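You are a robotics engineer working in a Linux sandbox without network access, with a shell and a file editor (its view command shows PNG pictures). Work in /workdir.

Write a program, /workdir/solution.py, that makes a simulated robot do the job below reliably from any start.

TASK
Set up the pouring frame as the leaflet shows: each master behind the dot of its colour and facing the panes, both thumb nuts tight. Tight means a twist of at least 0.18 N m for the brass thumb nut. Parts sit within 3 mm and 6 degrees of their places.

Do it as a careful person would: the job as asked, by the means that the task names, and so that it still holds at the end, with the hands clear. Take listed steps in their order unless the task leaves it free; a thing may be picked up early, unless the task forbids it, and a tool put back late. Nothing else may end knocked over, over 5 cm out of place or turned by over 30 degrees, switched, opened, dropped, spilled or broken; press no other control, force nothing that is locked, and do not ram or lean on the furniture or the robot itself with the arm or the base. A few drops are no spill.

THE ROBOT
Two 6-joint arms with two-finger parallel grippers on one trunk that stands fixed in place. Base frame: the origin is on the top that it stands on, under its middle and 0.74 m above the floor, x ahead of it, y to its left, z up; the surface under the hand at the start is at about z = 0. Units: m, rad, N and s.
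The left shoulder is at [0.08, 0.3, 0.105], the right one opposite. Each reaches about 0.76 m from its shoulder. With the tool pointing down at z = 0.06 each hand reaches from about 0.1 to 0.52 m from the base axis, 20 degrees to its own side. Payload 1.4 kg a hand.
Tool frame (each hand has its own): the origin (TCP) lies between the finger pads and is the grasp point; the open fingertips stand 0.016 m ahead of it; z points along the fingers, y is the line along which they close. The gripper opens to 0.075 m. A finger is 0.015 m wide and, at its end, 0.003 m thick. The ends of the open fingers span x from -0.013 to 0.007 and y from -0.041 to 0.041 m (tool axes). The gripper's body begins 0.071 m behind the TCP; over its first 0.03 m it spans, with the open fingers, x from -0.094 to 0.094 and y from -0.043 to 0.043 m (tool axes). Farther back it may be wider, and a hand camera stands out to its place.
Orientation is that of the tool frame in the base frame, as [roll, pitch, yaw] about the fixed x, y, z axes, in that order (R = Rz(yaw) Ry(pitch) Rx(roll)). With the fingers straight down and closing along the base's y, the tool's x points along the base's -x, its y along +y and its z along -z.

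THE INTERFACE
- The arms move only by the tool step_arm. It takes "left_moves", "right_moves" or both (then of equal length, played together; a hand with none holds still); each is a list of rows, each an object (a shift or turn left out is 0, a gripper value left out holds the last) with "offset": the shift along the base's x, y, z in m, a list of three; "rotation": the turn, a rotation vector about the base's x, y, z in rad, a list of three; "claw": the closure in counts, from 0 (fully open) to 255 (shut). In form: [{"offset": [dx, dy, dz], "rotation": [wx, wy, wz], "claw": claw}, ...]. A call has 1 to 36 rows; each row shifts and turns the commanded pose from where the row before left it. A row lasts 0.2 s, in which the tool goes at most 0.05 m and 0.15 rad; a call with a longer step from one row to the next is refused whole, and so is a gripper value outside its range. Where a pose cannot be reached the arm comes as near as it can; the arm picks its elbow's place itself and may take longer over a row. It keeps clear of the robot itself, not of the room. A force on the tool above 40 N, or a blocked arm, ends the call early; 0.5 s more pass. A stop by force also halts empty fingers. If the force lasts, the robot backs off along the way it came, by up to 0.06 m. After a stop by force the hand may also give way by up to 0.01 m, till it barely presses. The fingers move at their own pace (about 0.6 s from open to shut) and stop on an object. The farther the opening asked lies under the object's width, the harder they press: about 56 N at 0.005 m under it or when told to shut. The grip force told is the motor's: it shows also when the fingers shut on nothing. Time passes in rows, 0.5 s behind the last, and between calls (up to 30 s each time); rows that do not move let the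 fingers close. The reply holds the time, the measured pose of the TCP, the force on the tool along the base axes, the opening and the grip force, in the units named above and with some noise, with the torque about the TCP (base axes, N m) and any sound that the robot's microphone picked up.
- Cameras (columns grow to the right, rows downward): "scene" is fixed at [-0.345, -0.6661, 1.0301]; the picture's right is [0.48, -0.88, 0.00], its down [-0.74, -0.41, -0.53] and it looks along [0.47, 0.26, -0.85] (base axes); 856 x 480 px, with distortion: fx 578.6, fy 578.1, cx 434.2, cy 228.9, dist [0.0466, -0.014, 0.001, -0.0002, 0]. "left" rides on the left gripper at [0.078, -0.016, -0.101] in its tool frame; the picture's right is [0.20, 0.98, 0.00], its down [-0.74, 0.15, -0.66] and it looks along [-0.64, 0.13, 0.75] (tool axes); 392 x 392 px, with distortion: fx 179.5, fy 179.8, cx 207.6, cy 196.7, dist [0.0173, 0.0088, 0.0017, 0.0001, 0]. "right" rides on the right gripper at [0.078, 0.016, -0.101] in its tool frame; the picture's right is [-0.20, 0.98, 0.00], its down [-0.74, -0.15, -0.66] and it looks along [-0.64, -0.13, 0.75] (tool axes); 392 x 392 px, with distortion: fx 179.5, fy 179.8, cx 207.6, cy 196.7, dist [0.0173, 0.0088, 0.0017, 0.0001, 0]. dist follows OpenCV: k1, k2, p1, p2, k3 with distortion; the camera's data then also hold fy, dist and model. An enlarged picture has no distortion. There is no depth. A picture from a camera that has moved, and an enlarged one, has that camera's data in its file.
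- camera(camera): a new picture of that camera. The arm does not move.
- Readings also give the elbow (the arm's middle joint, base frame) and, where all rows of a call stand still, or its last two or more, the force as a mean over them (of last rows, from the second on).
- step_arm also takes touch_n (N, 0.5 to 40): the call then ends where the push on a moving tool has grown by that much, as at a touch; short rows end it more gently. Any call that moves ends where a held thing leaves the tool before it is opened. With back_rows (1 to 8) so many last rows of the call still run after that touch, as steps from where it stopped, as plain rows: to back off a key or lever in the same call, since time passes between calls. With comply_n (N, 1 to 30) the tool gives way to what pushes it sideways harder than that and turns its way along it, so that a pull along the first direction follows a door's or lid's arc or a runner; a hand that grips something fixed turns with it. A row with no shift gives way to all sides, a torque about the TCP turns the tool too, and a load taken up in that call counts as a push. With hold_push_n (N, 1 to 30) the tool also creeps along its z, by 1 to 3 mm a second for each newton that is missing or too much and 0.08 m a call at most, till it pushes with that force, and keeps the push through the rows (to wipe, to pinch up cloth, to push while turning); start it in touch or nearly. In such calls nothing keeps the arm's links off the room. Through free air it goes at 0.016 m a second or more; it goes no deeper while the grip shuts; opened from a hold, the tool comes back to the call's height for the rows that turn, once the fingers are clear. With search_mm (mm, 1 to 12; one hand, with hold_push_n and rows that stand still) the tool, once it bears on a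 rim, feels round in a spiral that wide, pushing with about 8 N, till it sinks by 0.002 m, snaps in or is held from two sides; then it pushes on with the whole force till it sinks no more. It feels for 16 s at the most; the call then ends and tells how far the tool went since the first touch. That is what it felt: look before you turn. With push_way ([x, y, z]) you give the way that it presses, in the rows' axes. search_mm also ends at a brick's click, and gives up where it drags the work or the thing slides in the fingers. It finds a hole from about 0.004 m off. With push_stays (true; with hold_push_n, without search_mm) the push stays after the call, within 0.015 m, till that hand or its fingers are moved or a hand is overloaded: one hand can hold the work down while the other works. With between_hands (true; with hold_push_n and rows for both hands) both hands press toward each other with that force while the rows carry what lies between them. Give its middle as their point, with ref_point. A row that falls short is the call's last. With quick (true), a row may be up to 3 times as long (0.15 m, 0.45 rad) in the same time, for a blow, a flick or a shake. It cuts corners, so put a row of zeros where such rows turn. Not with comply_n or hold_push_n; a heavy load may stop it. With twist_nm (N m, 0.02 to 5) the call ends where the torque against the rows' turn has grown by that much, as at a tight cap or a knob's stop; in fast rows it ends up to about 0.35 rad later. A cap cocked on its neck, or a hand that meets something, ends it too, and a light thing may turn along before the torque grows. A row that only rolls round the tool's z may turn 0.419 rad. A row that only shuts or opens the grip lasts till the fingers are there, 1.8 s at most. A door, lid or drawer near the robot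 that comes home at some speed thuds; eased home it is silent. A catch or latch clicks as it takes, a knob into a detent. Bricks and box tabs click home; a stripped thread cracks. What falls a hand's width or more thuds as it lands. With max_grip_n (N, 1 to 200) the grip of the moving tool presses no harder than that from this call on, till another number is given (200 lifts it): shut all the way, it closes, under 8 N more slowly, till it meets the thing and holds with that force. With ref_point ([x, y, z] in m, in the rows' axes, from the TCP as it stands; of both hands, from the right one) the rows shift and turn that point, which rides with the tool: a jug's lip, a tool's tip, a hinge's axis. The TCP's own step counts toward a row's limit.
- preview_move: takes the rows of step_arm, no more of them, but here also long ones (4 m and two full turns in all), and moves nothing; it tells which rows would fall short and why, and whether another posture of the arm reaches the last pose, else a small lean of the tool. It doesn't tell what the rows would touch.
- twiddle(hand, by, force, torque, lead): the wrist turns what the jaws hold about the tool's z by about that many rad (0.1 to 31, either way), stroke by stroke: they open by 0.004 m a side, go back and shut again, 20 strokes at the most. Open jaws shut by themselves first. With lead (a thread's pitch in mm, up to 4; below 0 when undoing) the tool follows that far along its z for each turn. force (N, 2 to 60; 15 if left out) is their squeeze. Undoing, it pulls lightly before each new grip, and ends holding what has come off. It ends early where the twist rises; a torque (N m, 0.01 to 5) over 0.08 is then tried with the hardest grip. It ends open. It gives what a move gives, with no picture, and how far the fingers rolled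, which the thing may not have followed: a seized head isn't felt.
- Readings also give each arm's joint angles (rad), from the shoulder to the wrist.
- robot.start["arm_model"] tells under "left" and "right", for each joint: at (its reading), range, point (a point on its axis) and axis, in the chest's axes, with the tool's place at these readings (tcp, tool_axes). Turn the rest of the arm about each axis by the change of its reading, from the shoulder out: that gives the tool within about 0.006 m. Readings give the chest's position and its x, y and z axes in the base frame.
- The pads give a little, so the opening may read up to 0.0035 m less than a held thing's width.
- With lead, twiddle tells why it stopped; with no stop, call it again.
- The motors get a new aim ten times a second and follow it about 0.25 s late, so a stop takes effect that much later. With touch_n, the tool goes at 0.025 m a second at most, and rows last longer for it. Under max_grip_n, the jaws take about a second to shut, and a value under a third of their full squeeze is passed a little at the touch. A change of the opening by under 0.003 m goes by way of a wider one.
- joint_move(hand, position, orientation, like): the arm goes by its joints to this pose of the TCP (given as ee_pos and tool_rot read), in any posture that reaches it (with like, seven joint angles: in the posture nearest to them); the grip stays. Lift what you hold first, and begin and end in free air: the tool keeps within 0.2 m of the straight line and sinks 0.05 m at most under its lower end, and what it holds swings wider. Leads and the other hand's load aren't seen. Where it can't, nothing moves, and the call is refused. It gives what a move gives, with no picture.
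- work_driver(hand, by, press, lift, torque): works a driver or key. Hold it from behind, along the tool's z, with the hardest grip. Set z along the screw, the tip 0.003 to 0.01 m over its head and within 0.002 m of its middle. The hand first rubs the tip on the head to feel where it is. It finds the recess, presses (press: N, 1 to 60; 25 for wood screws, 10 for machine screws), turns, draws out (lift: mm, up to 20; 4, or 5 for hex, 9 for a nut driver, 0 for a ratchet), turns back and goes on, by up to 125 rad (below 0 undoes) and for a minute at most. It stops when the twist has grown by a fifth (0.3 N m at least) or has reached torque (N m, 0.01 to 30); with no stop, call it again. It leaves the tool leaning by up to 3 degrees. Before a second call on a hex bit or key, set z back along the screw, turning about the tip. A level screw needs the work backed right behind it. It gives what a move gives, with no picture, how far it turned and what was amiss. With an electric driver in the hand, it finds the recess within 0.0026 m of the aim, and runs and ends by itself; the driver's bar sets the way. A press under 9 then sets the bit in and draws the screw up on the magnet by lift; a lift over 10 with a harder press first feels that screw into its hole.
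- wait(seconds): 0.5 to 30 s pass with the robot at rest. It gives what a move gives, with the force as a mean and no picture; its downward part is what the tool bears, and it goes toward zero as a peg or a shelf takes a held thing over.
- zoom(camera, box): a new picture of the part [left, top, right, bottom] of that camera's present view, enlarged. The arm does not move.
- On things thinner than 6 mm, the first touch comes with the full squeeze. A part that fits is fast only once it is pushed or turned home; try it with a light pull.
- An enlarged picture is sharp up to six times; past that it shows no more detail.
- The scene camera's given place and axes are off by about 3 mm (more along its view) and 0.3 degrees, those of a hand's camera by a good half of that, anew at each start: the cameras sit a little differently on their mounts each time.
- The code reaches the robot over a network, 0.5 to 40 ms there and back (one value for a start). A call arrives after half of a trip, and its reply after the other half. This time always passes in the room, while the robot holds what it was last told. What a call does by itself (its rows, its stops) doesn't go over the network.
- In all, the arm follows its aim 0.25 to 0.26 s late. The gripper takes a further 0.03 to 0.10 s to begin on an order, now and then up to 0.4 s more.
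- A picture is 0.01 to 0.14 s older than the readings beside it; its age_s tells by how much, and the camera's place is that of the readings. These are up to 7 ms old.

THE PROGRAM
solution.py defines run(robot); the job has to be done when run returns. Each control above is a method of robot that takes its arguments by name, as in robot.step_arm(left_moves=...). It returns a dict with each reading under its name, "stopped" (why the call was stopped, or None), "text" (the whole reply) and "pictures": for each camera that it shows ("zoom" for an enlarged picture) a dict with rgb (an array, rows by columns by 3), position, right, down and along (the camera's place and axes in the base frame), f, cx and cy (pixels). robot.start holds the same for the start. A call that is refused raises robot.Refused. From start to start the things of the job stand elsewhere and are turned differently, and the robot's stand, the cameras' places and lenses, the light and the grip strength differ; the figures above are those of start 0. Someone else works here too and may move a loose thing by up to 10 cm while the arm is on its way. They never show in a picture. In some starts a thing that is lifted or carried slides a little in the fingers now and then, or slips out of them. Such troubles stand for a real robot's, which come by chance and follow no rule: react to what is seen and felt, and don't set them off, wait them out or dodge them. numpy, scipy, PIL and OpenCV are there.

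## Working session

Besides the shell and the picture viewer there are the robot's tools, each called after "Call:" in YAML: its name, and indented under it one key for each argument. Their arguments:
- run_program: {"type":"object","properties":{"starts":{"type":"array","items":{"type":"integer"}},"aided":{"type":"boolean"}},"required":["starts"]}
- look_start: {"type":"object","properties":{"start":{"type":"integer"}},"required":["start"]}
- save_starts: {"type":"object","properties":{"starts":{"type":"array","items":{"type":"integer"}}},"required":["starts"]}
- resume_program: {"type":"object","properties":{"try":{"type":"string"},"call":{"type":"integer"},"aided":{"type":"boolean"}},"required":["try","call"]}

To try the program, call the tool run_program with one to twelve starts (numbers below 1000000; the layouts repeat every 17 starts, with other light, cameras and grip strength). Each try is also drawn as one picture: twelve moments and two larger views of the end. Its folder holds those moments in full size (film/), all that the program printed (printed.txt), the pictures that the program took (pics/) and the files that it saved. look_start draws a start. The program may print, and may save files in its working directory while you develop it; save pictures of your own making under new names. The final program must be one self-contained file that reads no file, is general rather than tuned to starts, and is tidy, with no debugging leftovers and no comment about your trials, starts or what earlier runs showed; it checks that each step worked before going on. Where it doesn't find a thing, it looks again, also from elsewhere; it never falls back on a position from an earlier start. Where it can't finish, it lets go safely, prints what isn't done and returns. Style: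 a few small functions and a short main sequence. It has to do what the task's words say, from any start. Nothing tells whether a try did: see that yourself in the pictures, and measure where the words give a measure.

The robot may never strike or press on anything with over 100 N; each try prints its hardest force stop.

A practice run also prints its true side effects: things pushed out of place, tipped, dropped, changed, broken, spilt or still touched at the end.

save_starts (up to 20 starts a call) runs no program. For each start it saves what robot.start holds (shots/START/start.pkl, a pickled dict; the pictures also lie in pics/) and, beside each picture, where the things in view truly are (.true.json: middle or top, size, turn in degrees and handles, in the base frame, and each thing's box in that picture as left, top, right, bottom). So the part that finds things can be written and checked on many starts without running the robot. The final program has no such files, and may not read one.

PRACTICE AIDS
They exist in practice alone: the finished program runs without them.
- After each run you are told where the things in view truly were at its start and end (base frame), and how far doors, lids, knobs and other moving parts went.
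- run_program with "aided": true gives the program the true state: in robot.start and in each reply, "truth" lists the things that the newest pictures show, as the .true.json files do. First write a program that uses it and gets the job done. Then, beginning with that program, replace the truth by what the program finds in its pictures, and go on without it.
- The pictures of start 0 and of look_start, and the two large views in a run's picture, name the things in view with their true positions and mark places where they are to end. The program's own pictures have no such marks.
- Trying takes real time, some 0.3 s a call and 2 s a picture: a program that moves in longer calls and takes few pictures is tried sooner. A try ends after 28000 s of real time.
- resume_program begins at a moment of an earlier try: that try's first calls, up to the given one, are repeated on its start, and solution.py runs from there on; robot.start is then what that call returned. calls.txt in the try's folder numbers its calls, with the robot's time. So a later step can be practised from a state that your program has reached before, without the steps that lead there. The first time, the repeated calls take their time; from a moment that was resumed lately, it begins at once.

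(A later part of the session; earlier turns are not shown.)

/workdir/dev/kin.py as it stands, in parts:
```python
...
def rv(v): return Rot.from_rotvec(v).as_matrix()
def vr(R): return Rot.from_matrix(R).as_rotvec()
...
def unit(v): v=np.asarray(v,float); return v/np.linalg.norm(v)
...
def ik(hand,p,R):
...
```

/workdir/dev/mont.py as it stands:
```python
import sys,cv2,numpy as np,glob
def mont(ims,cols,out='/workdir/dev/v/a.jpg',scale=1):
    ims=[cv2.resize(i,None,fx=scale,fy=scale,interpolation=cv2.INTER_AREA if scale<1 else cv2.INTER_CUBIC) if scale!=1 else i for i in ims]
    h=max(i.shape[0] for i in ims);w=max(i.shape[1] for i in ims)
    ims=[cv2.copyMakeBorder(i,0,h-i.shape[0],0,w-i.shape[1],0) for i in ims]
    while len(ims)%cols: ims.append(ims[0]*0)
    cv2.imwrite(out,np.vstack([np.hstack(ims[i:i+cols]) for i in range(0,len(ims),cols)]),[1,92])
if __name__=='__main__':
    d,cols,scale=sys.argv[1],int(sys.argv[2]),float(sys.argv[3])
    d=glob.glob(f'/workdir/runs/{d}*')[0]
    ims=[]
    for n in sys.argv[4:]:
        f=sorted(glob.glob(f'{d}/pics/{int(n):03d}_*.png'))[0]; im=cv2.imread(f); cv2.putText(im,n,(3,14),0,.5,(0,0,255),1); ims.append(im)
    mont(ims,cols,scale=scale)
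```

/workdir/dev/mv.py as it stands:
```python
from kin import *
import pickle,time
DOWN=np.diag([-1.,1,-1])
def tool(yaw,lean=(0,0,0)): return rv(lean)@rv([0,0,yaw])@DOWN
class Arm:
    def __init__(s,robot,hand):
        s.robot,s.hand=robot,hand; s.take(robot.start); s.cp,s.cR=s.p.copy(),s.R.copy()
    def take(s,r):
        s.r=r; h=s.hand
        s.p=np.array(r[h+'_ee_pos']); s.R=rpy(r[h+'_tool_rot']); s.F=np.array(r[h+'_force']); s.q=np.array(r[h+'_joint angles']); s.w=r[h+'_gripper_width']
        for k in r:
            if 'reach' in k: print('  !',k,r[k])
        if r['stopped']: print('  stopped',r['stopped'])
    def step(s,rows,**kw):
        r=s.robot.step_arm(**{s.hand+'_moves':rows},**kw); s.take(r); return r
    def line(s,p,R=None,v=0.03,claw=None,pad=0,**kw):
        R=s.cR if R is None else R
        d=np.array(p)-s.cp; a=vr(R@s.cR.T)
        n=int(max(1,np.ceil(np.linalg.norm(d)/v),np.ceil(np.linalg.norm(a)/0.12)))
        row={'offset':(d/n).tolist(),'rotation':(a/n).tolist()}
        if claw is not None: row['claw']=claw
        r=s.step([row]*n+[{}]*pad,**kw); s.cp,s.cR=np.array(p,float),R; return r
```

View /workdir/dev/v/b.jpg

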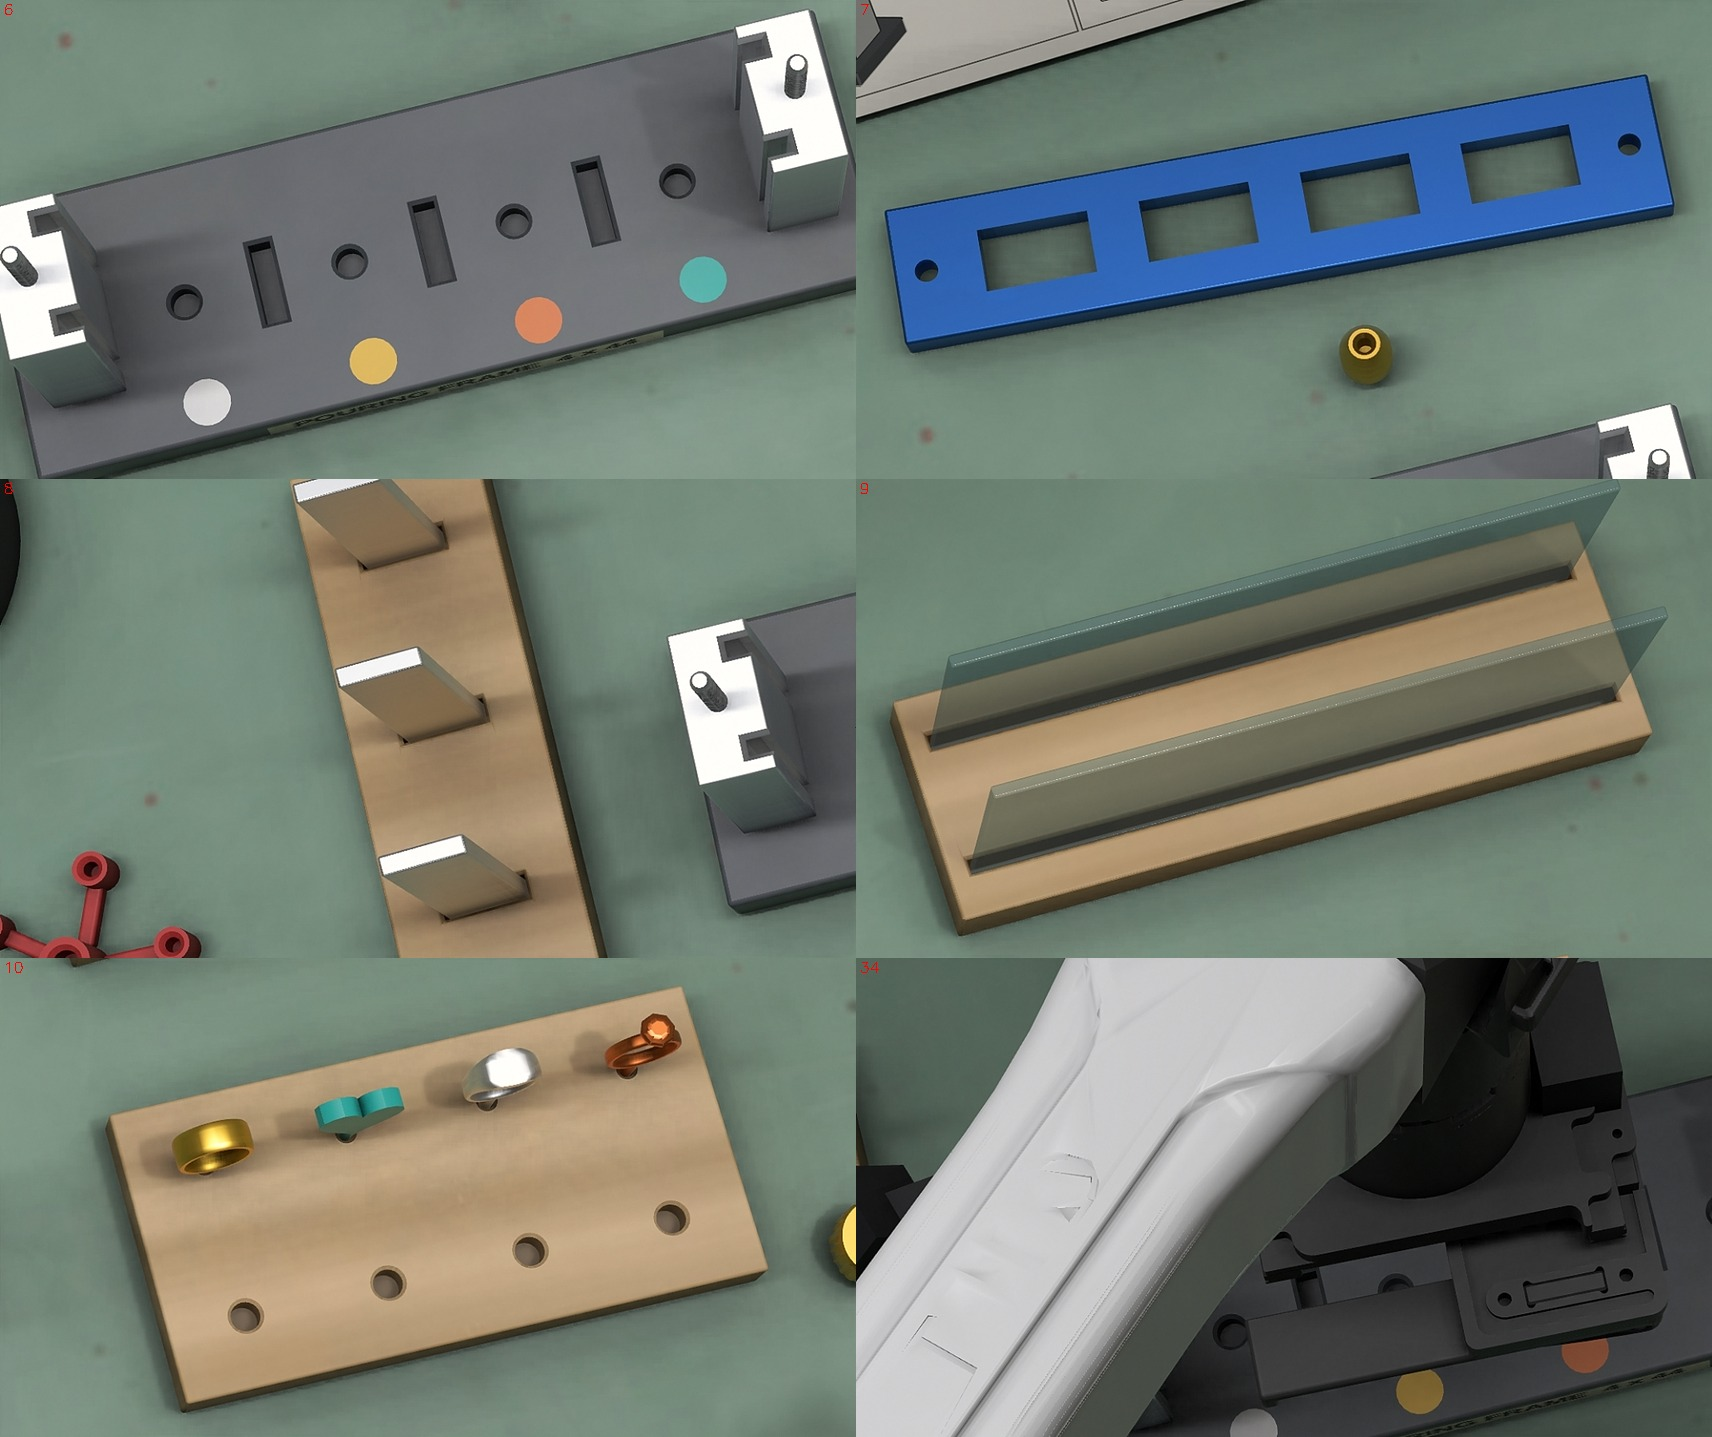

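View /workdir/dev/v/a.jpg

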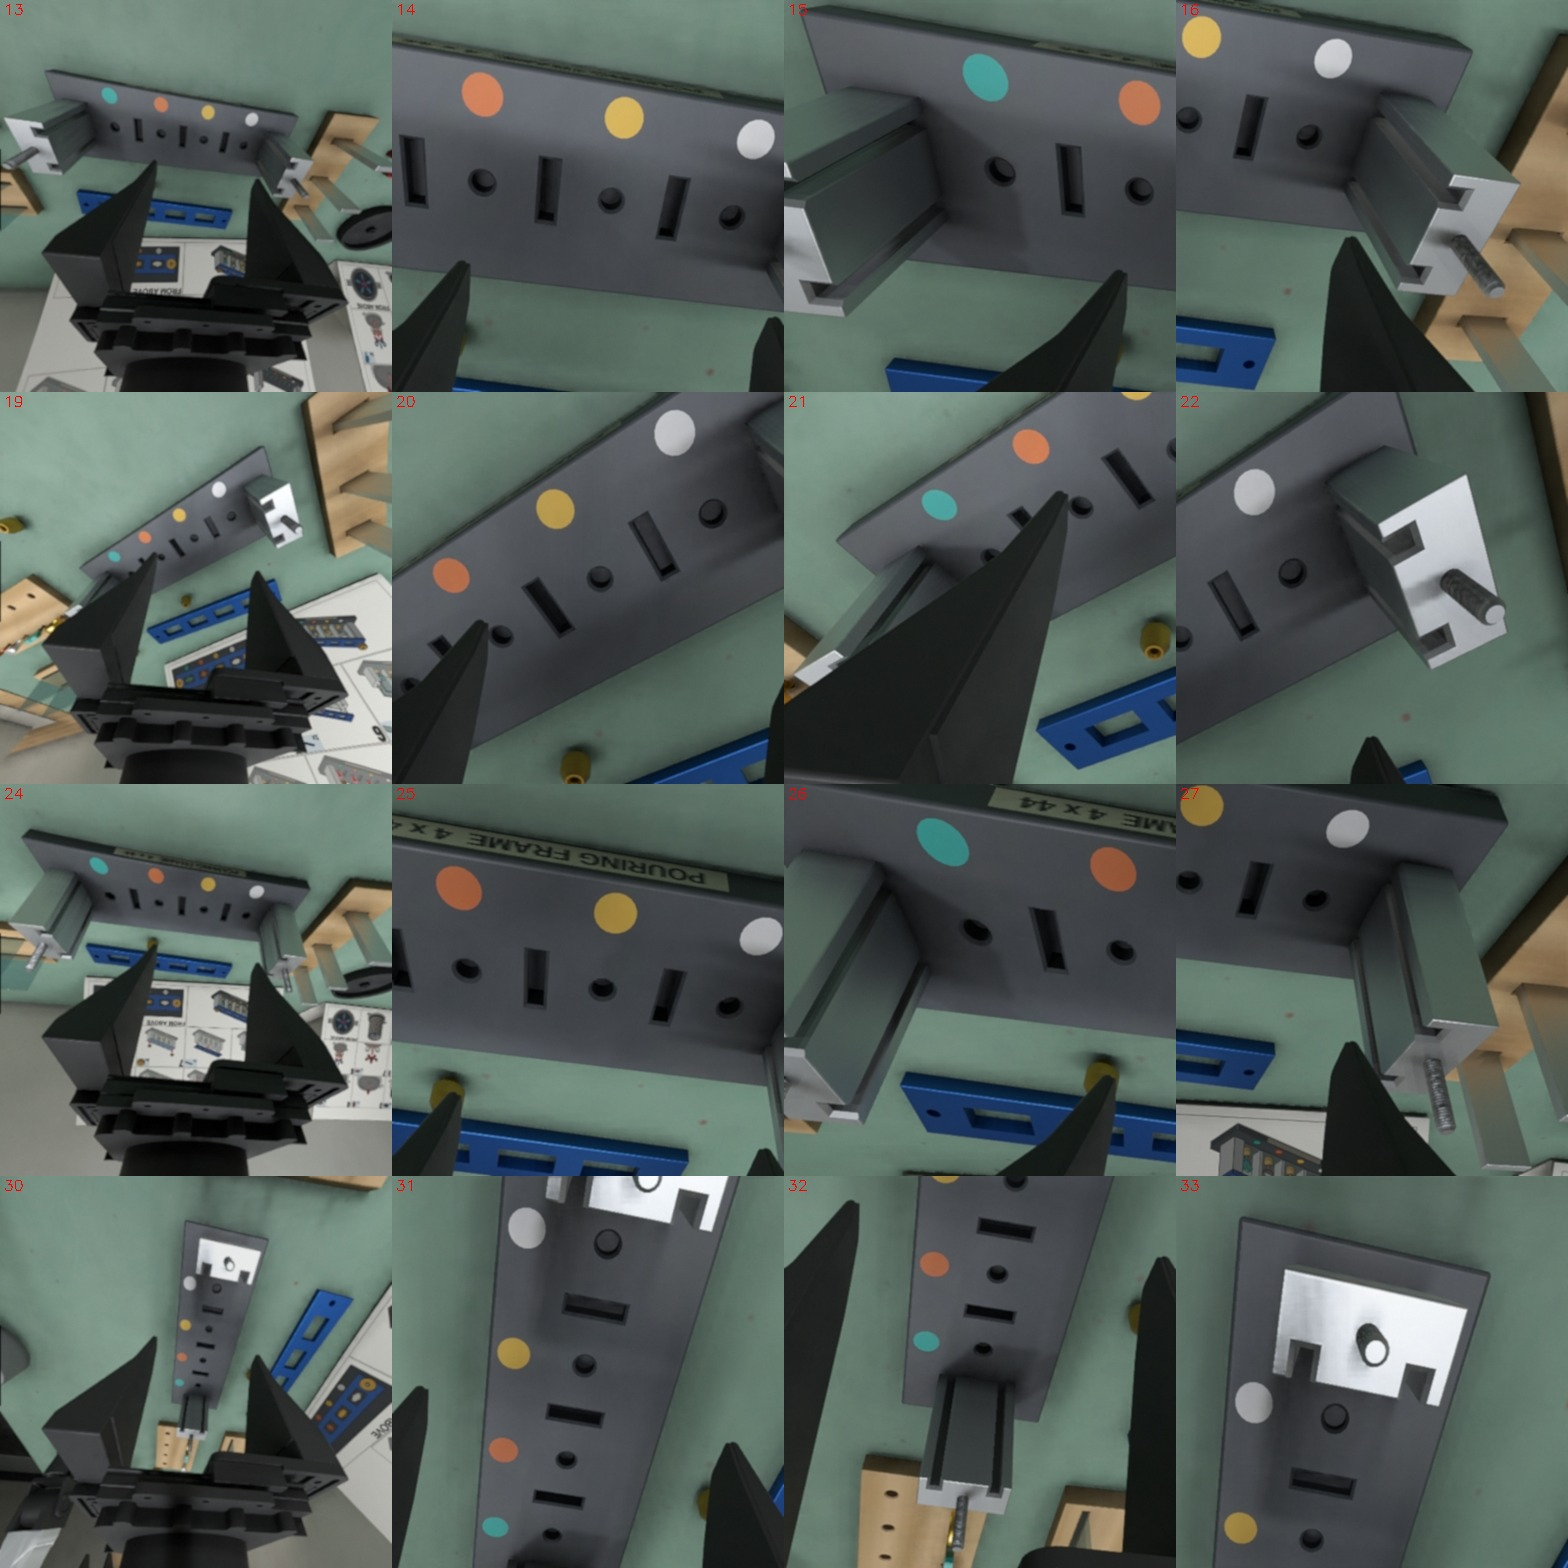

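```bash
cd /workdir; cat > solution.py <<'E'
import sys; sys.path.insert(0,'/workdir/dev')
from mv import *
np.set_printoptions(precision=4,suppress=True)
def proj(c,p):
    v=np.array(p)-c['position']; return np.array([c['cx']+c['f']*(v@c['right'])/(v@c['along']),c['cy']+c['f']*(v@c['down'])/(v@c['along'])])
def run(robot):
    L,Rr=Arm(robot,'left'),Arm(robot,'right')
    L.line([0.35,0.3,0.14]); Rr.line([0.35,-0.3,0.14])
    Rr.line([0.16,-0.58,0.15],tool(-1.0))
    sc=robot.start['pictures']['scene']; log=[]
    def z(p,cam='scene',c=sc,w=107,h=60):
        u=proj(c,p); r=robot.zoom(camera=cam,box=[int(u[0]-w),int(u[1]-h),int(u[0]+w),int(u[1]+h)]); log.append((r,L.p,L.R,L.w))
    L.line([0.35,0.25,0.25],tool(0,(0,-0.8,0)))
    P=np.array([0.33,-0.05,0.25]); v=unit(P-sc['position'])
    zt=np.array([0.3,-1,0]); zt=unit(zt-(zt@v)*v)
    R0=np.column_stack([v,np.cross(zt,v),zt])
    print(ik('left',P,R0))
    L.line(P,R0); z(L.p-0.07*zt)
    L.line(P,R0,claw=255,pad=3); z(L.p-0.07*zt)
    R1=R0@rv([0,0,1.57]); L.line(P,R1); z(L.p-0.07*zt);z(L.p-0.03*zt,w=71,h=40)
    L.line(P,R1,claw=0,pad=3); z(L.p-0.07*zt)
    R1=R0@rv([0,0,-1.57]); L.line(P,R0);L.line(P,R1); z(L.p-0.07*zt)
    for cl in (0,100,200,255):
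        L.line(P,R1,claw=cl,pad=3); print(cl,L.w); log.append((robot.zoom(camera='left',box=[142,131,272,261]),L.p,L.R,L.w))
    pickle.dump(log,open('log.pkl','wb'))
E
```

```text
(no output)
```

Call:
run_program:
  starts: [6]
  aided: true

```text
start 6: the program ran to its end; ended at 30 s after 24 calls; force stops 0; side effects: none; picture: runs/006_start6/film.png
truly, at the start (base frame, m): pouring frame middle [0.312, 0.089, 0.056], turned -87.0 degrees; brass sprue former middle [0.14, -0.232, 0.011], turned -148.0 degrees; silver signet master middle [0.333, -0.224, 0.026], turned -88.0 degrees; brass sprue former middle [0.395, 0.052, 0.011], turned 115.0 degrees; gold band master middle [0.329, -0.136, 0.025], turned -88.0 degrees; brass sprue former middle [0.207, -0.063, 0.011], turned -109.0 degrees; copper stone master middle [0.335, -0.268, 0.029], turned -88.0 degrees; brass sprue former middle [0.12, -0.137, 0.011], turned -31.0 degrees; teal heart master middle [0.331, -0.18, 0.025], turned -88.0 degrees; aluminium divider middle [0.279, 0.283, 0.044], turned 5.0 degrees; aluminium divider middle [0.334, 0.288, 0.044], turned 5.0 degrees; aluminium divider middle [0.388, 0.293, 0.044], turned 5.0 degrees; clear pane middle [0.428, -0.221, 0.04], turned -85.0 degrees; clear pane middle [0.469, -0.218, 0.04], turned -85.0 degrees; blue top plate middle [0.447, 0.07, 0.005], turned -90.0 degrees; brass thumb nut middle [0.269, -0.33, 0.008], turned -117.0 degrees
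truly, at the end (base frame, m): pouring frame middle [0.312, 0.089, 0.056], turned -87.0 degrees; brass sprue former middle [0.14, -0.232, 0.011], turned -148.0 degrees; silver signet master middle [0.333, -0.224, 0.026], turned -88.0 degrees; brass sprue former middle [0.395, 0.052, 0.011], turned 115.0 degrees; gold band master middle [0.329, -0.136, 0.025], turned -88.0 degrees; brass sprue former middle [0.207, -0.063, 0.011], turned -109.0 degrees; copper stone master middle [0.335, -0.268, 0.029], turned -88.0 degrees; brass sprue former middle [0.12, -0.137, 0.011], turned -31.0 degrees; teal heart master middle [0.331, -0.18, 0.025], turned -88.0 degrees; aluminium divider middle [0.334, 0.288, 0.044], turned 5.0 degrees; aluminium divider middle [0.388, 0.293, 0.044], turned 5.0 degrees; clear pane middle [0.428, -0.221, 0.04], turned -85.0 degrees; clear pane middle [0.469, -0.218, 0.04], turned -85.0 degrees; blue top plate middle [0.447, 0.07, 0.005], turned -90.0 degrees; brass thumb nut middle [0.269, -0.33, 0.008], turned -117.0 degrees; brass thumb nut middle [0.332, -0.375, 0.008], turned -99.0 degrees
[-0.7049 -0.0763  2.4314 -1.0429  0.6208  0.1392]
0 0.075
100 0.0461
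200 0.0161
255 0.0002
```

```bash
cd /workdir; cat > dev/g.py <<'E'
import sys; sys.path.insert(0,'/workdir/dev')
from kin import *
from mont import *
import pickle
log=pickle.load(open('/workdir/runs/006_start6/log.pkl','rb'))
def proj(c,p):
    v=np.array(p)-c['position']; return np.array([c['cx']+c['f']*(v@c['right'])/(v@c['along']),c['cy']+c['f']*(v@c['down'])/(v@c['along'])])
ims=[]
for k,(r,p,R,w) in enumerate(log[:6]):
    c=r['pictures']['zoom']; im=(255*(c['rgb'][:,:,::-1]/255.)**0.55).astype(np.uint8).copy()
    ax=1 if k<2 else 0
    for a in range(-10,11,2):
        for z in range(-20,3,2):
            t=np.zeros(3);t[ax]=a/100;t[2]=z/100
            u=proj(c,p+R@t); cv2.circle(im,tuple(u.round().astype(int)),3 if a==0 and z==0 else 1,(0,0,255) if a>=0 else (255,0,0),-1)
    ims.append(im)
mont(ims,2)
E
python3 dev/g.py
```

```text
(no output)
```

View /workdir/dev/v/a.jpg

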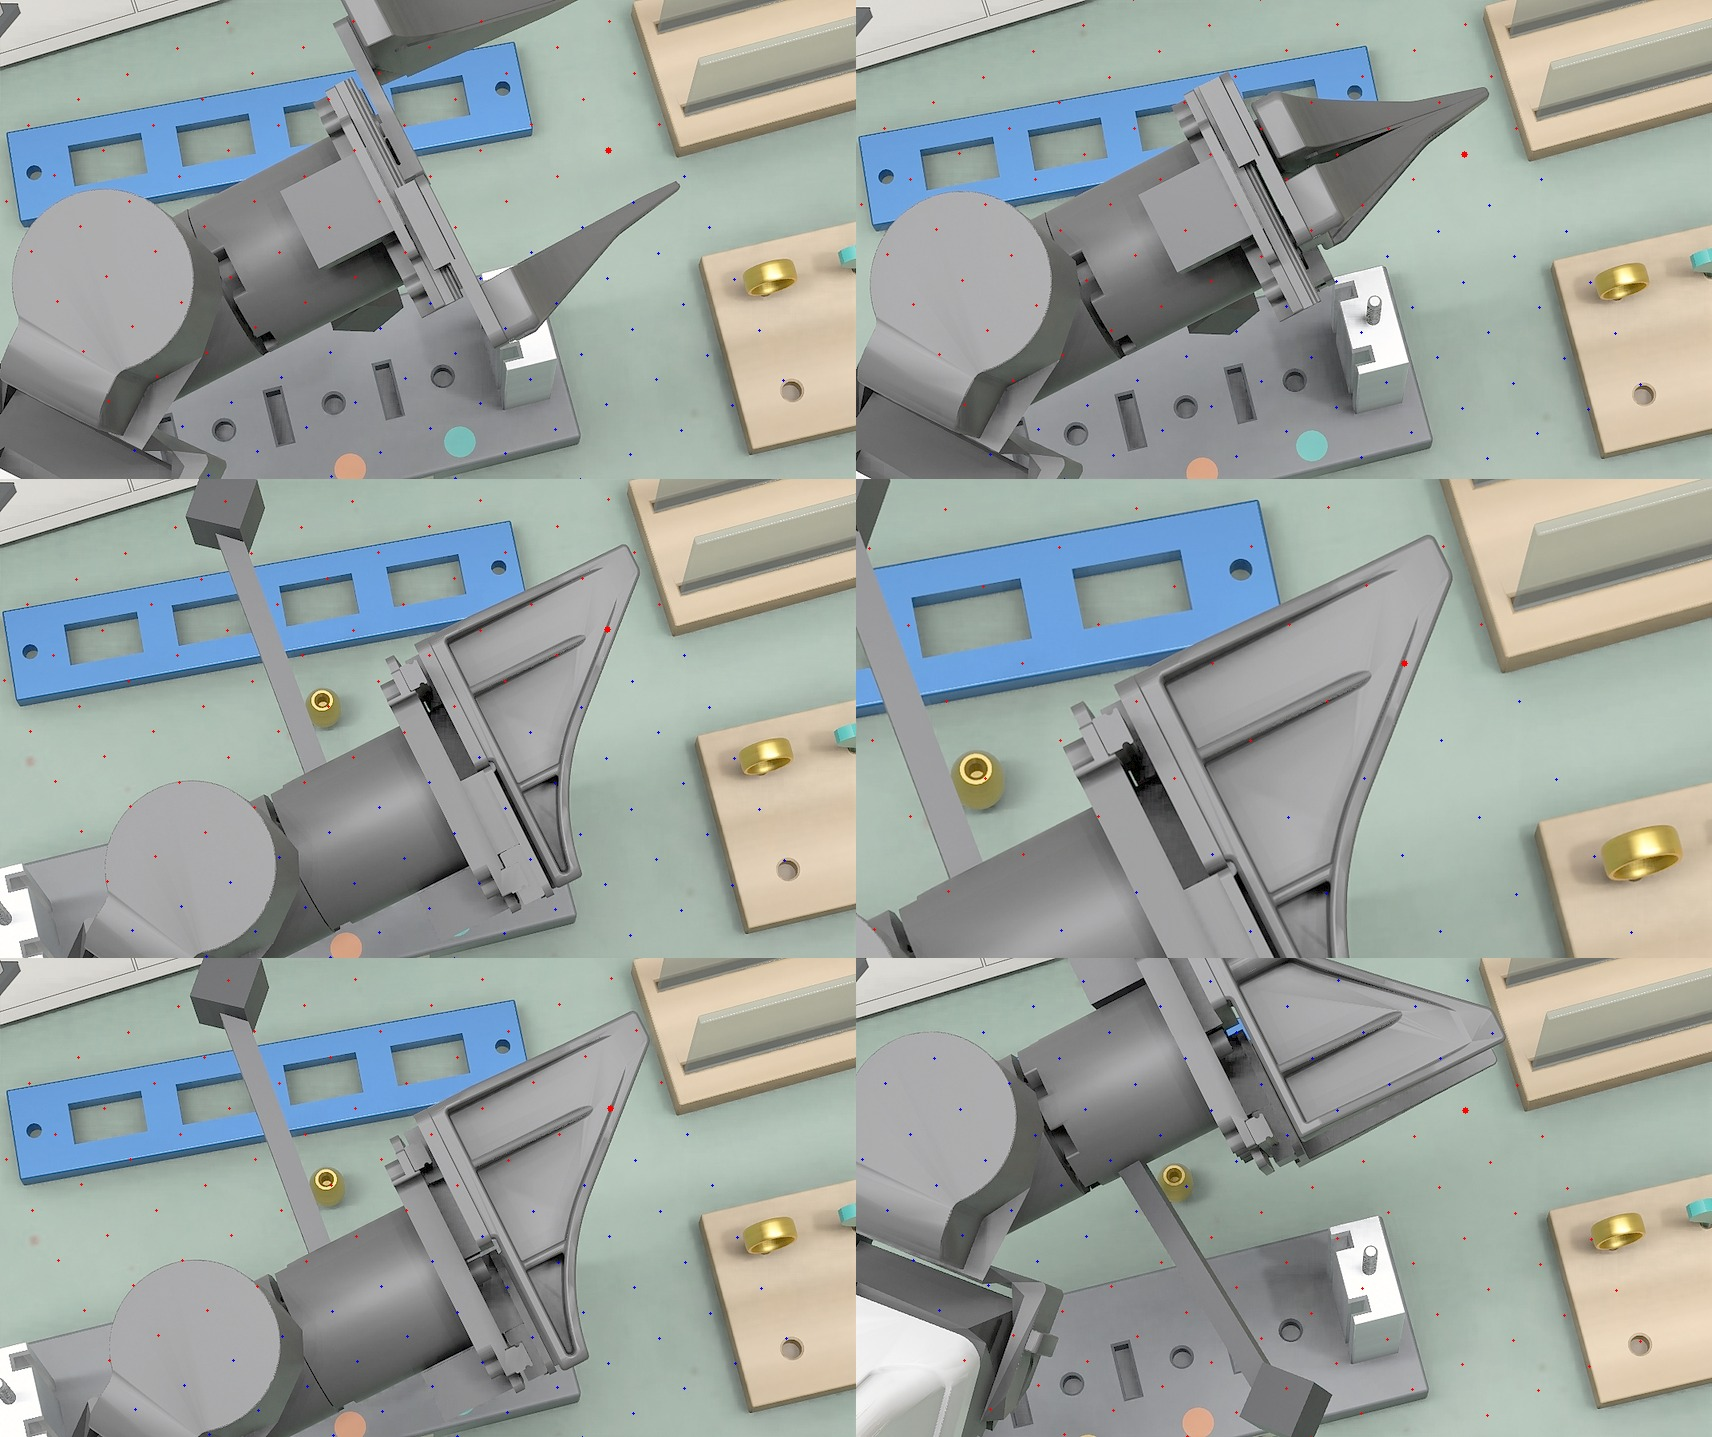

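```bash
cd /workdir; cat > dev/vis.py <<'E'
from kin import *
import cv2
from scipy.spatial import ConvexHull
from scipy.ndimage import map_coordinates
def pose(R=np.eye(3),p=(0,0,0)):
    T=np.eye(4); T[:3,:3]=R; T[:3,3]=p; return T
def inv(T): return pose(T[:3,:3].T,-T[:3,:3].T@T[:3,3])
def act(T,P): return np.asarray(P)@T[:3,:3].T+T[:3,3]
def ortho(M):
    u,_,v=np.linalg.svd(M); return u@v
class View:
    def __init__(s,c):
        s.rgb=c['rgb']; s.f,s.c=c['f'],np.array([c['cx'],c['cy']])
        s.T=pose(ortho(np.column_stack([c['right'],c['down'],c['along']])),c['position'])
        s.img=cv2.GaussianBlur(np.sqrt(s.rgb.astype(np.float32)/255+0.02),(0,0),0.8)
    def px(s,Pc): return s.c+s.f*Pc[...,:2]/np.maximum(Pc[...,2:],1e-3)
    def see(s,P): return s.px(act(inv(s.T),P))
    def ray(s,uv):
        uv=np.asarray(uv,float); d=np.concatenate([(uv-s.c)/s.f,np.ones(uv.shape[:-1]+(1,))],-1); return d@s.T[:3,:3].T
    def hit(s,uv,z):
        d=s.ray(uv); return s.T[:3,3]+d*((z-s.T[2,3])/d[...,2:])
    def at(s,uv):
        uv=np.asarray(uv,np.float32); return cv2.remap(s.img,uv[...,0],uv[...,1],cv2.INTER_LINEAR,borderMode=cv2.BORDER_REPLICATE)
    def inside(s,uv,m=3): return (uv>m).all(-1)&(uv<np.array(s.rgb.shape[1::-1])-1-m).all(-1)
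def search(v,uv,n,r):
    t=np.arange(-r-1,r+1.01,0.5); tan=n[:,::-1]*[1,-1]
    prof=sum(v.at(uv[:,None]+t[None,:,None]*n[:,None]+k*tan[:,None]) for k in (-1,0,1))/3
    g=np.linalg.norm(prof[:,2:]-prof[:,:-2],axis=2); t=t[1:-1]
    pk=(g[:,1:-1]>=g[:,2:])&(g[:,1:-1]>g[:,:-2])
    sc=np.where(pk,np.sqrt(g[:,1:-1])*np.exp(-0.5*(t[1:-1]/(0.6*r))**2),0)
    k=sc.argmax(1)+1; i=np.arange(len(k)); a,b,c=g[i,k-1],g[i,k],g[i,k+1]
    return t[k]+0.25*(a-c)/np.minimum(a-2*b+c,-1e-9),np.where(sc.max(1)>0,b,0)
def boxplanes(lo,hi): return np.vstack([np.c_[np.eye(3),-np.array(hi)],np.c_[-np.eye(3),np.array(lo)]])
def hidden(P,eye,planes,grow=-1e-4):
    a=P@planes[:,:3].T+planes[:,3]-grow; b=planes[:,:3]@eye+planes[:,3]-grow
    t=a/np.where(np.abs(a-b)<1e-12,1e-12,a-b)
    return (np.where((a>0),np.where(b>0,2,t),0).max(1)<np.where((b>0)&(a<=0),t,1).min(1))
E
cat > dev/geo.py <<'E'
import sys; sys.path.insert(0,'/workdir/dev')
from vis import *
from mont import mont
import pickle
from scipy.optimize import least_squares
np.set_printoptions(precision=2,suppress=True,linewidth=150)
log=pickle.load(open('/workdir/runs/005_start6/log.pkl','rb'))
par=dict(zb=12,hx=42,hy=128,dx=31,dr=7,hr=5.5,sx=13.4,sy=4.4,zp=92,px=22,p0=97,p1=119,gx=14.5,gw=3.3,gd=104.5,st=110,sr=2.5,zs=112,pitch=50)
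def model(p):
    P=[];T=[];G=[]
    def seg(a,b,n,g):
        a,b=np.array(a,float),np.array(b,float); t=np.linspace(0.12,0.88,n)[:,None]; P.append(a+t*(b-a)); T.append(np.tile(unit(b-a),(n,1))); G.extend([g]*n)
    def circ(c,r,n,g):
        a=np.arange(n)*2*np.pi/n; P.append(np.array(c)+r*np.c_[np.cos(a),np.sin(a),0*a]); T.append(np.c_[-np.sin(a),np.cos(a),0*a]); G.extend([g]*n)
    def loop(pts,z,n,g):
        for a,b in zip(pts,pts[1:]+pts[:1]): seg((*a,z),(*b,z),n,g)
    zb=p['zb']
    for k in (-1.5,-.5,.5,1.5): circ((-p['dx'],k*p['pitch'],zb),p['dr'],24,'dot'); circ((0,k*p['pitch'],zb),p['hr'],16,'hole')
    for k in (-1,0,1): y=k*p['pitch']; loop([(-p['sx'],y-p['sy']),(p['sx'],y-p['sy']),(p['sx'],y+p['sy']),(-p['sx'],y+p['sy'])],zb,5,'slot')
    for z in (0,zb): loop([(-p['hx'],-p['hy']),(p['hx'],-p['hy']),(p['hx'],p['hy']),(-p['hx'],p['hy'])],z,20,'base%d'%(z>0))
    for s in (1,-1):
        x,a,b,g0,g1,gd=p['px'],s*p['p0'],s*p['p1'],p['gx']-p['gw'],p['gx']+p['gw'],s*p['gd']
        loop([(-x,b),(-x,a),(-g1,a),(-g1,gd),(-g0,gd),(-g0,a),(g0,a),(g0,gd),(g1,gd),(g1,a),(x,a),(x,b)],p['zp'],5,'top')
        loop([(-x,b),(-x,a),(x,a),(x,b)],zb,5,'foot')
        for c in [(-x,b),(-x,a),(x,a),(x,b)]: seg((*c,zb),(*c,p['zp']),10,'vert')
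        circ((0,s*p['st'],p['zs']),p['sr'],12,'stud')
    sol=[boxplanes([-p['hx']/1e3,-p['hy']/1e3,0],[p['hx']/1e3,p['hy']/1e3,zb/1e3])]+[boxplanes(np.array([-p['px'],min(s*p['p0'],s*p['p1']),zb])/1e3,np.array([p['px'],max(s*p['p0'],s*p['p1']),p['zp']])/1e3) for s in (1,-1)]
    return np.vstack(P)/1e3,np.vstack(T),np.array(G),sol
F=pose(rv([0,0,np.radians(3)]),[.312,.089,0])
groups=[[0],[6,7,8],[10,11,12],[14,15,16],[18,19,20]]
views=[[View(log[i]['pictures']['zoom']) for i in g] for g in groups]
def dots(v):
    h=cv2.cvtColor(v.rgb,cv2.COLOR_RGB2HSV); out={}
    for k,m in {1.5:(h[...,1]<30)&(h[...,2]>150),.5:(abs(h[...,0]-21.)<5)&(h[...,1]>100)&(h[...,2]>130),-.5:(abs(h[...,0]-8.)<5)&(h[...,1]>100)&(h[...,2]>130),-1.5:(abs(h[...,0]-88.)<5)&(h[...,1]>110)&(h[...,2]>100)}.items():
        n,l,st,c=cv2.connectedComponentsWithStats(m.astype(np.uint8))
        pr=v.see(act(F,[-.031,k*.05,.012]))
        for i in range(1,n):
            if 300<st[i,4]<3000 and st[i,4]>.6*st[i,2]*st[i,3] and np.linalg.norm(c[i]-pr)<70 and v.inside(c[i],25): out[k]=c[i]
    return out
def upd(C,x): return C@pose(rv(x[:3]),x[3:])
cams=[]
for vs in views:
    C=inv(vs[0].T)@F; ob=[(v,k,c) for v in vs for k,c in dots(v).items()]
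    r=least_squares(lambda x:np.r_[np.concatenate([v.px(act(pose(rv(x[:3]),x[3:])@C,[-.031,k*.05,.012]))-c for v,k,c in ob]),x[:3]*20,x[3:]*300],np.zeros(6))
    cams.append(pose(rv(r.x[:3]),r.x[3:])@C)
for it,rad in enumerate([10,10,8,6,5,4,3,3,2.5,2.5]):
    P,T,G,sol=model(par); obs=[]
    for j,vs in enumerate(views):
        C=cams[j]; eye=inv(C)[:3,3]; vis=~np.any([hidden(P,eye,s) for s in sol],0)
        for v in vs:
            uv=v.px(act(C,P)); t=v.px(act(C,P+1e-4*T))-uv; t/=np.linalg.norm(t,axis=1)[:,None]; n=t[:,::-1]*[1,-1]
            i=np.where(vis&v.inside(uv,8))[0]; d,g=search(v,uv[i],n[i],rad); ok=g>0.012; i=i[ok]
            obs.append((j,v,i,uv[i]+d[ok,None]*n[i],n[i]))
    keys=[k for k in par if k not in('pitch',) and it>0]
    def res(x):
        p=dict(par); p.update({k:par[k]+x[30+i] for i,k in enumerate(keys)}); P=model(p)[0]
        return np.concatenate([((v.px(act(upd(cams[j],x[6*j:6*j+6]*1e-3),P[i]))-m)*n).sum(1) for j,v,i,m,n in obs]+[x[30:]*0.3])
    r=least_squares(res,np.zeros(30+len(keys)),loss='cauchy',f_scale=rad/5,max_nfev=8)
    par.update({k:par[k]+r.x[30+i] for i,k in enumerate(keys)}); cams=[upd(C,r.x[6*j:6*j+6]*1e-3) for j,C in enumerate(cams)]
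print({k:round(float(v),2) for k,v in par.items()},np.median(np.abs(r.fun)))
ims=[]
P,T,G,sol=model(par)
for j,vs in enumerate(views):
    Tt=F@inv(cams[j]); print(j,(Tt[:3,3]-vs[0].T[:3,3])*1e3,np.degrees(vr(Tt[:3,:3]@vs[0].T[:3,:3].T)))
    vis=~np.any([hidden(P,inv(cams[j])[:3,3],s) for s in sol],0)
    for v in vs:
        im=cv2.resize(v.rgb[:,:,::-1],None,fx=2,fy=2)
        for u in v.px(act(cams[j],P[vis])): cv2.circle(im,tuple((u*2+.5).round().astype(int)),1,(0,0,255),-1)
        ims.append(im)
mont([ims[3],ims[6],ims[9],ims[12]],2)
E
python3 dev/geo.py
```

```text
{'zb': 14.31, 'hx': 41.72, 'hy': 128.21, 'dx': 31.06, 'dr': 7.05, 'hr': 5.34, 'sx': 13.41, 'sy': 3.04, 'zp': 92.19, 'px': 21.99, 'p0': 97.37, 'p1': 118.97, 'gx': 15.49, 'gw': 3.82, 'gd': 104.98, 'st': 108.95, 'sr': 2.25, 'zs': 115.64, 'pitch': 50.0} 0.2588388837198004
0 [9.28 5.05 6.21] [-0.21  0.96 -0.28]
1 [ 8.02  4.45 -2.85] [2.98 1.93 0.88]
2 [7.73 3.86 0.25] [3.35 1.93 1.09]
3 [ 9.07  8.41 -6.66] [3.19 1.82 1.02]
4 [6.7  1.5  3.29] [4.61 1.79 1.13]
```

View /workdir/dev/v/a.jpg

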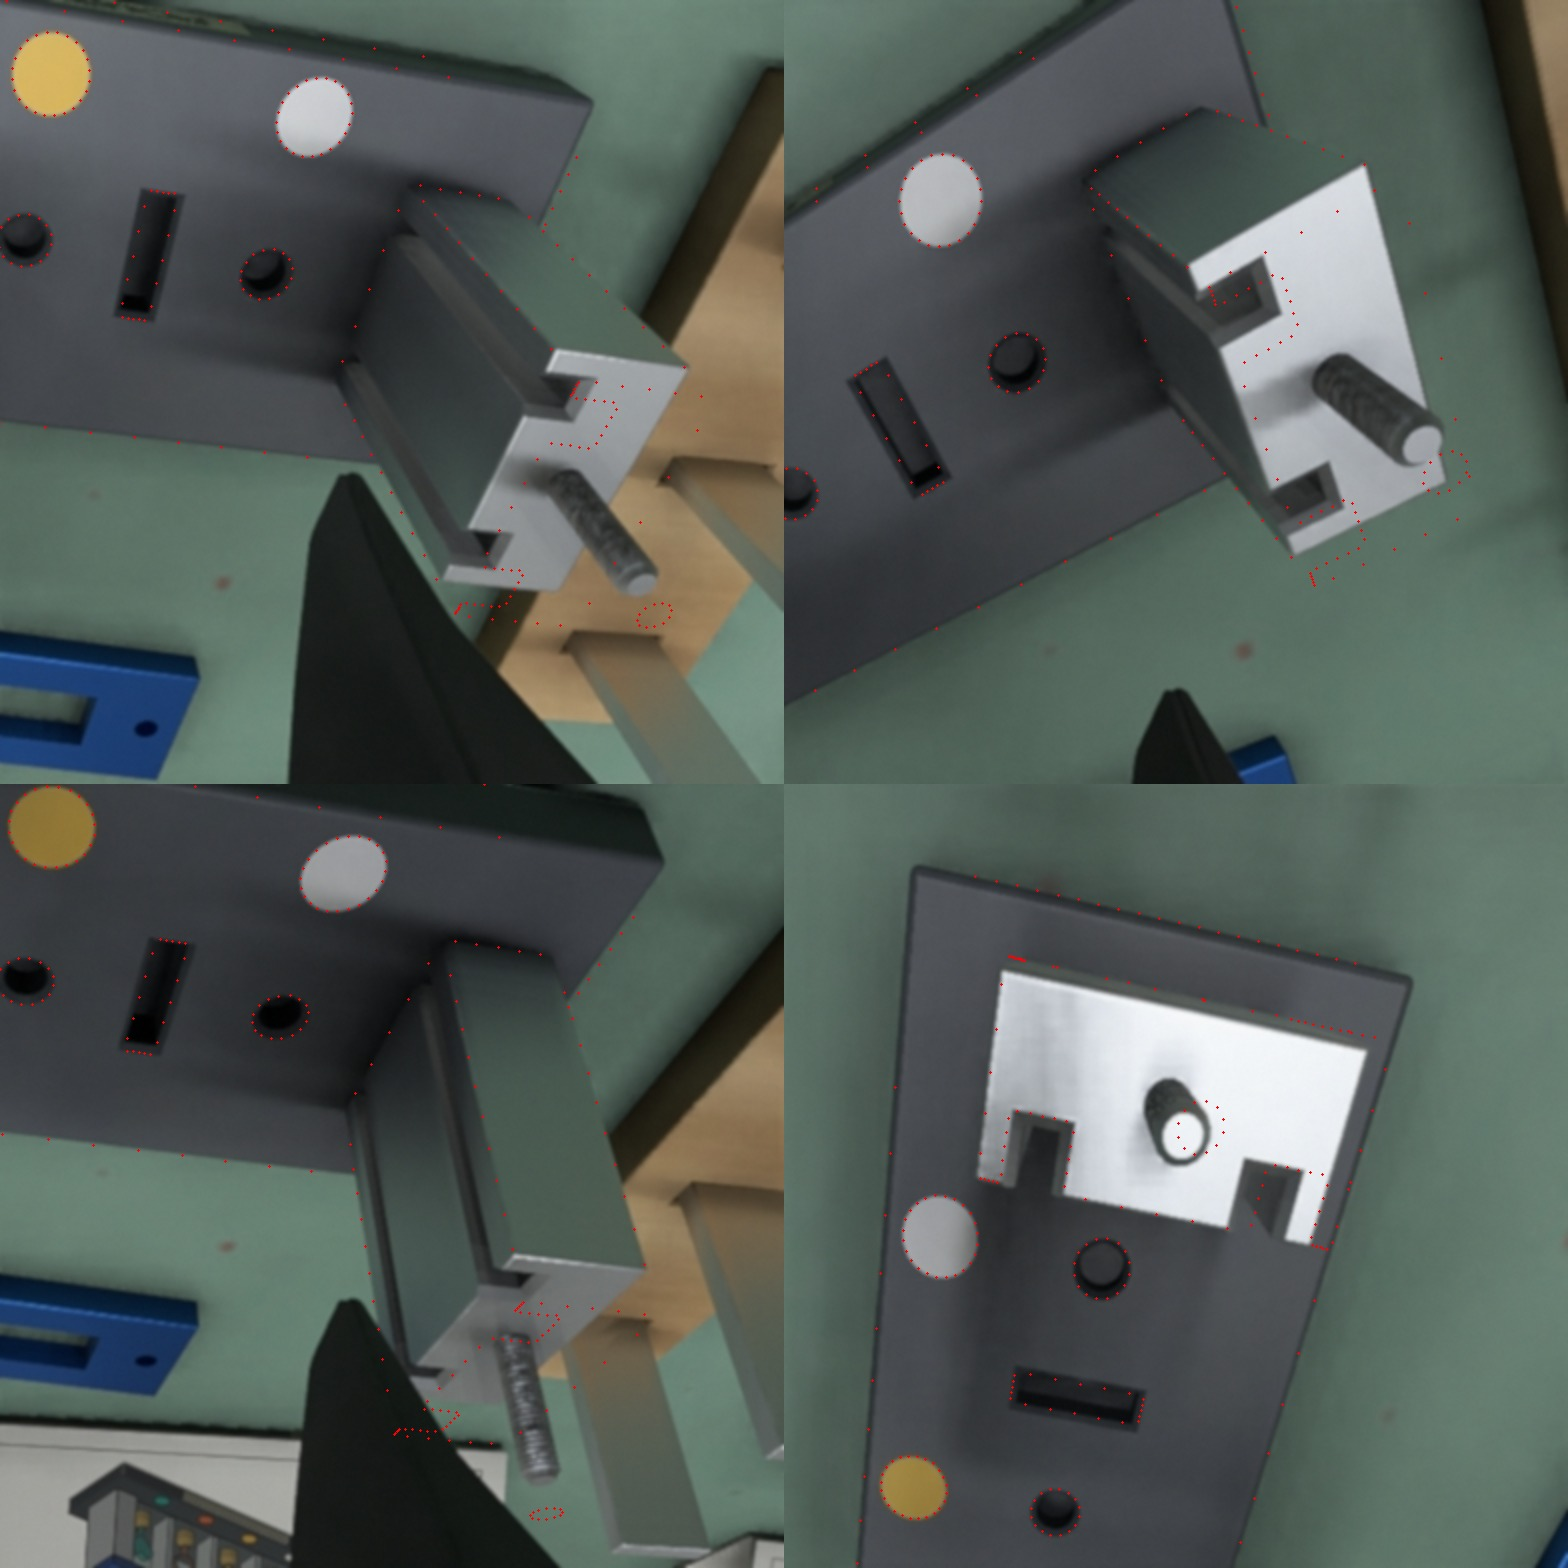

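```bash
cd /workdir; sed -i 's/^par=.*/par=dict(zb=16,hx=42,hy=128,dx=31,dr=7,hr=5.5,sx=13.4,sy=4.4,zp=86,px=22,p0=97,p1=119,gx=15,gw=4,gd=105,st=109,sr=2.3,zs=112,pitch=50)/; s/,\.012\]/,.016]/g; s/enumerate(\[10,10,8,6,5,4,3,3,2.5,2.5\])/enumerate([10,6,4,3,3,2.5,2.5,2,2])/; s/mont(\[ims\[3\],ims\[6\],ims\[9\],ims\[12\]\],2)/mont([ims[6],ims[9]],2)/' dev/geo.py; python3 dev/geo.py
```

```text
{'zb': 15.96, 'hx': 41.63, 'hy': 127.79, 'dx': 30.95, 'dr': 7.03, 'hr': 5.33, 'sx': 13.39, 'sy': 4.38, 'zp': 85.7, 'px': 21.69, 'p0': 97.22, 'p1': 118.88, 'gx': 14.42, 'gw': 3.8, 'gd': 105.41, 'st': 108.99, 'sr': 2.02, 'zs': 111.81, 'pitch': 50.0} 0.17752291404942283
0 [-1.37  2.72  1.17] [-0.08  0.3  -0.26]
1 [ 9.98  4.07 -0.74] [3.07 2.43 0.9 ]
2 [9.82 3.5  2.54] [3.44 2.48 1.1 ]
3 [ 9.74  8.51 -4.67] [3.17 2.01 1.  ]
4 [9.07 4.88 2.5 ] [3.69 2.35 1.04]
```

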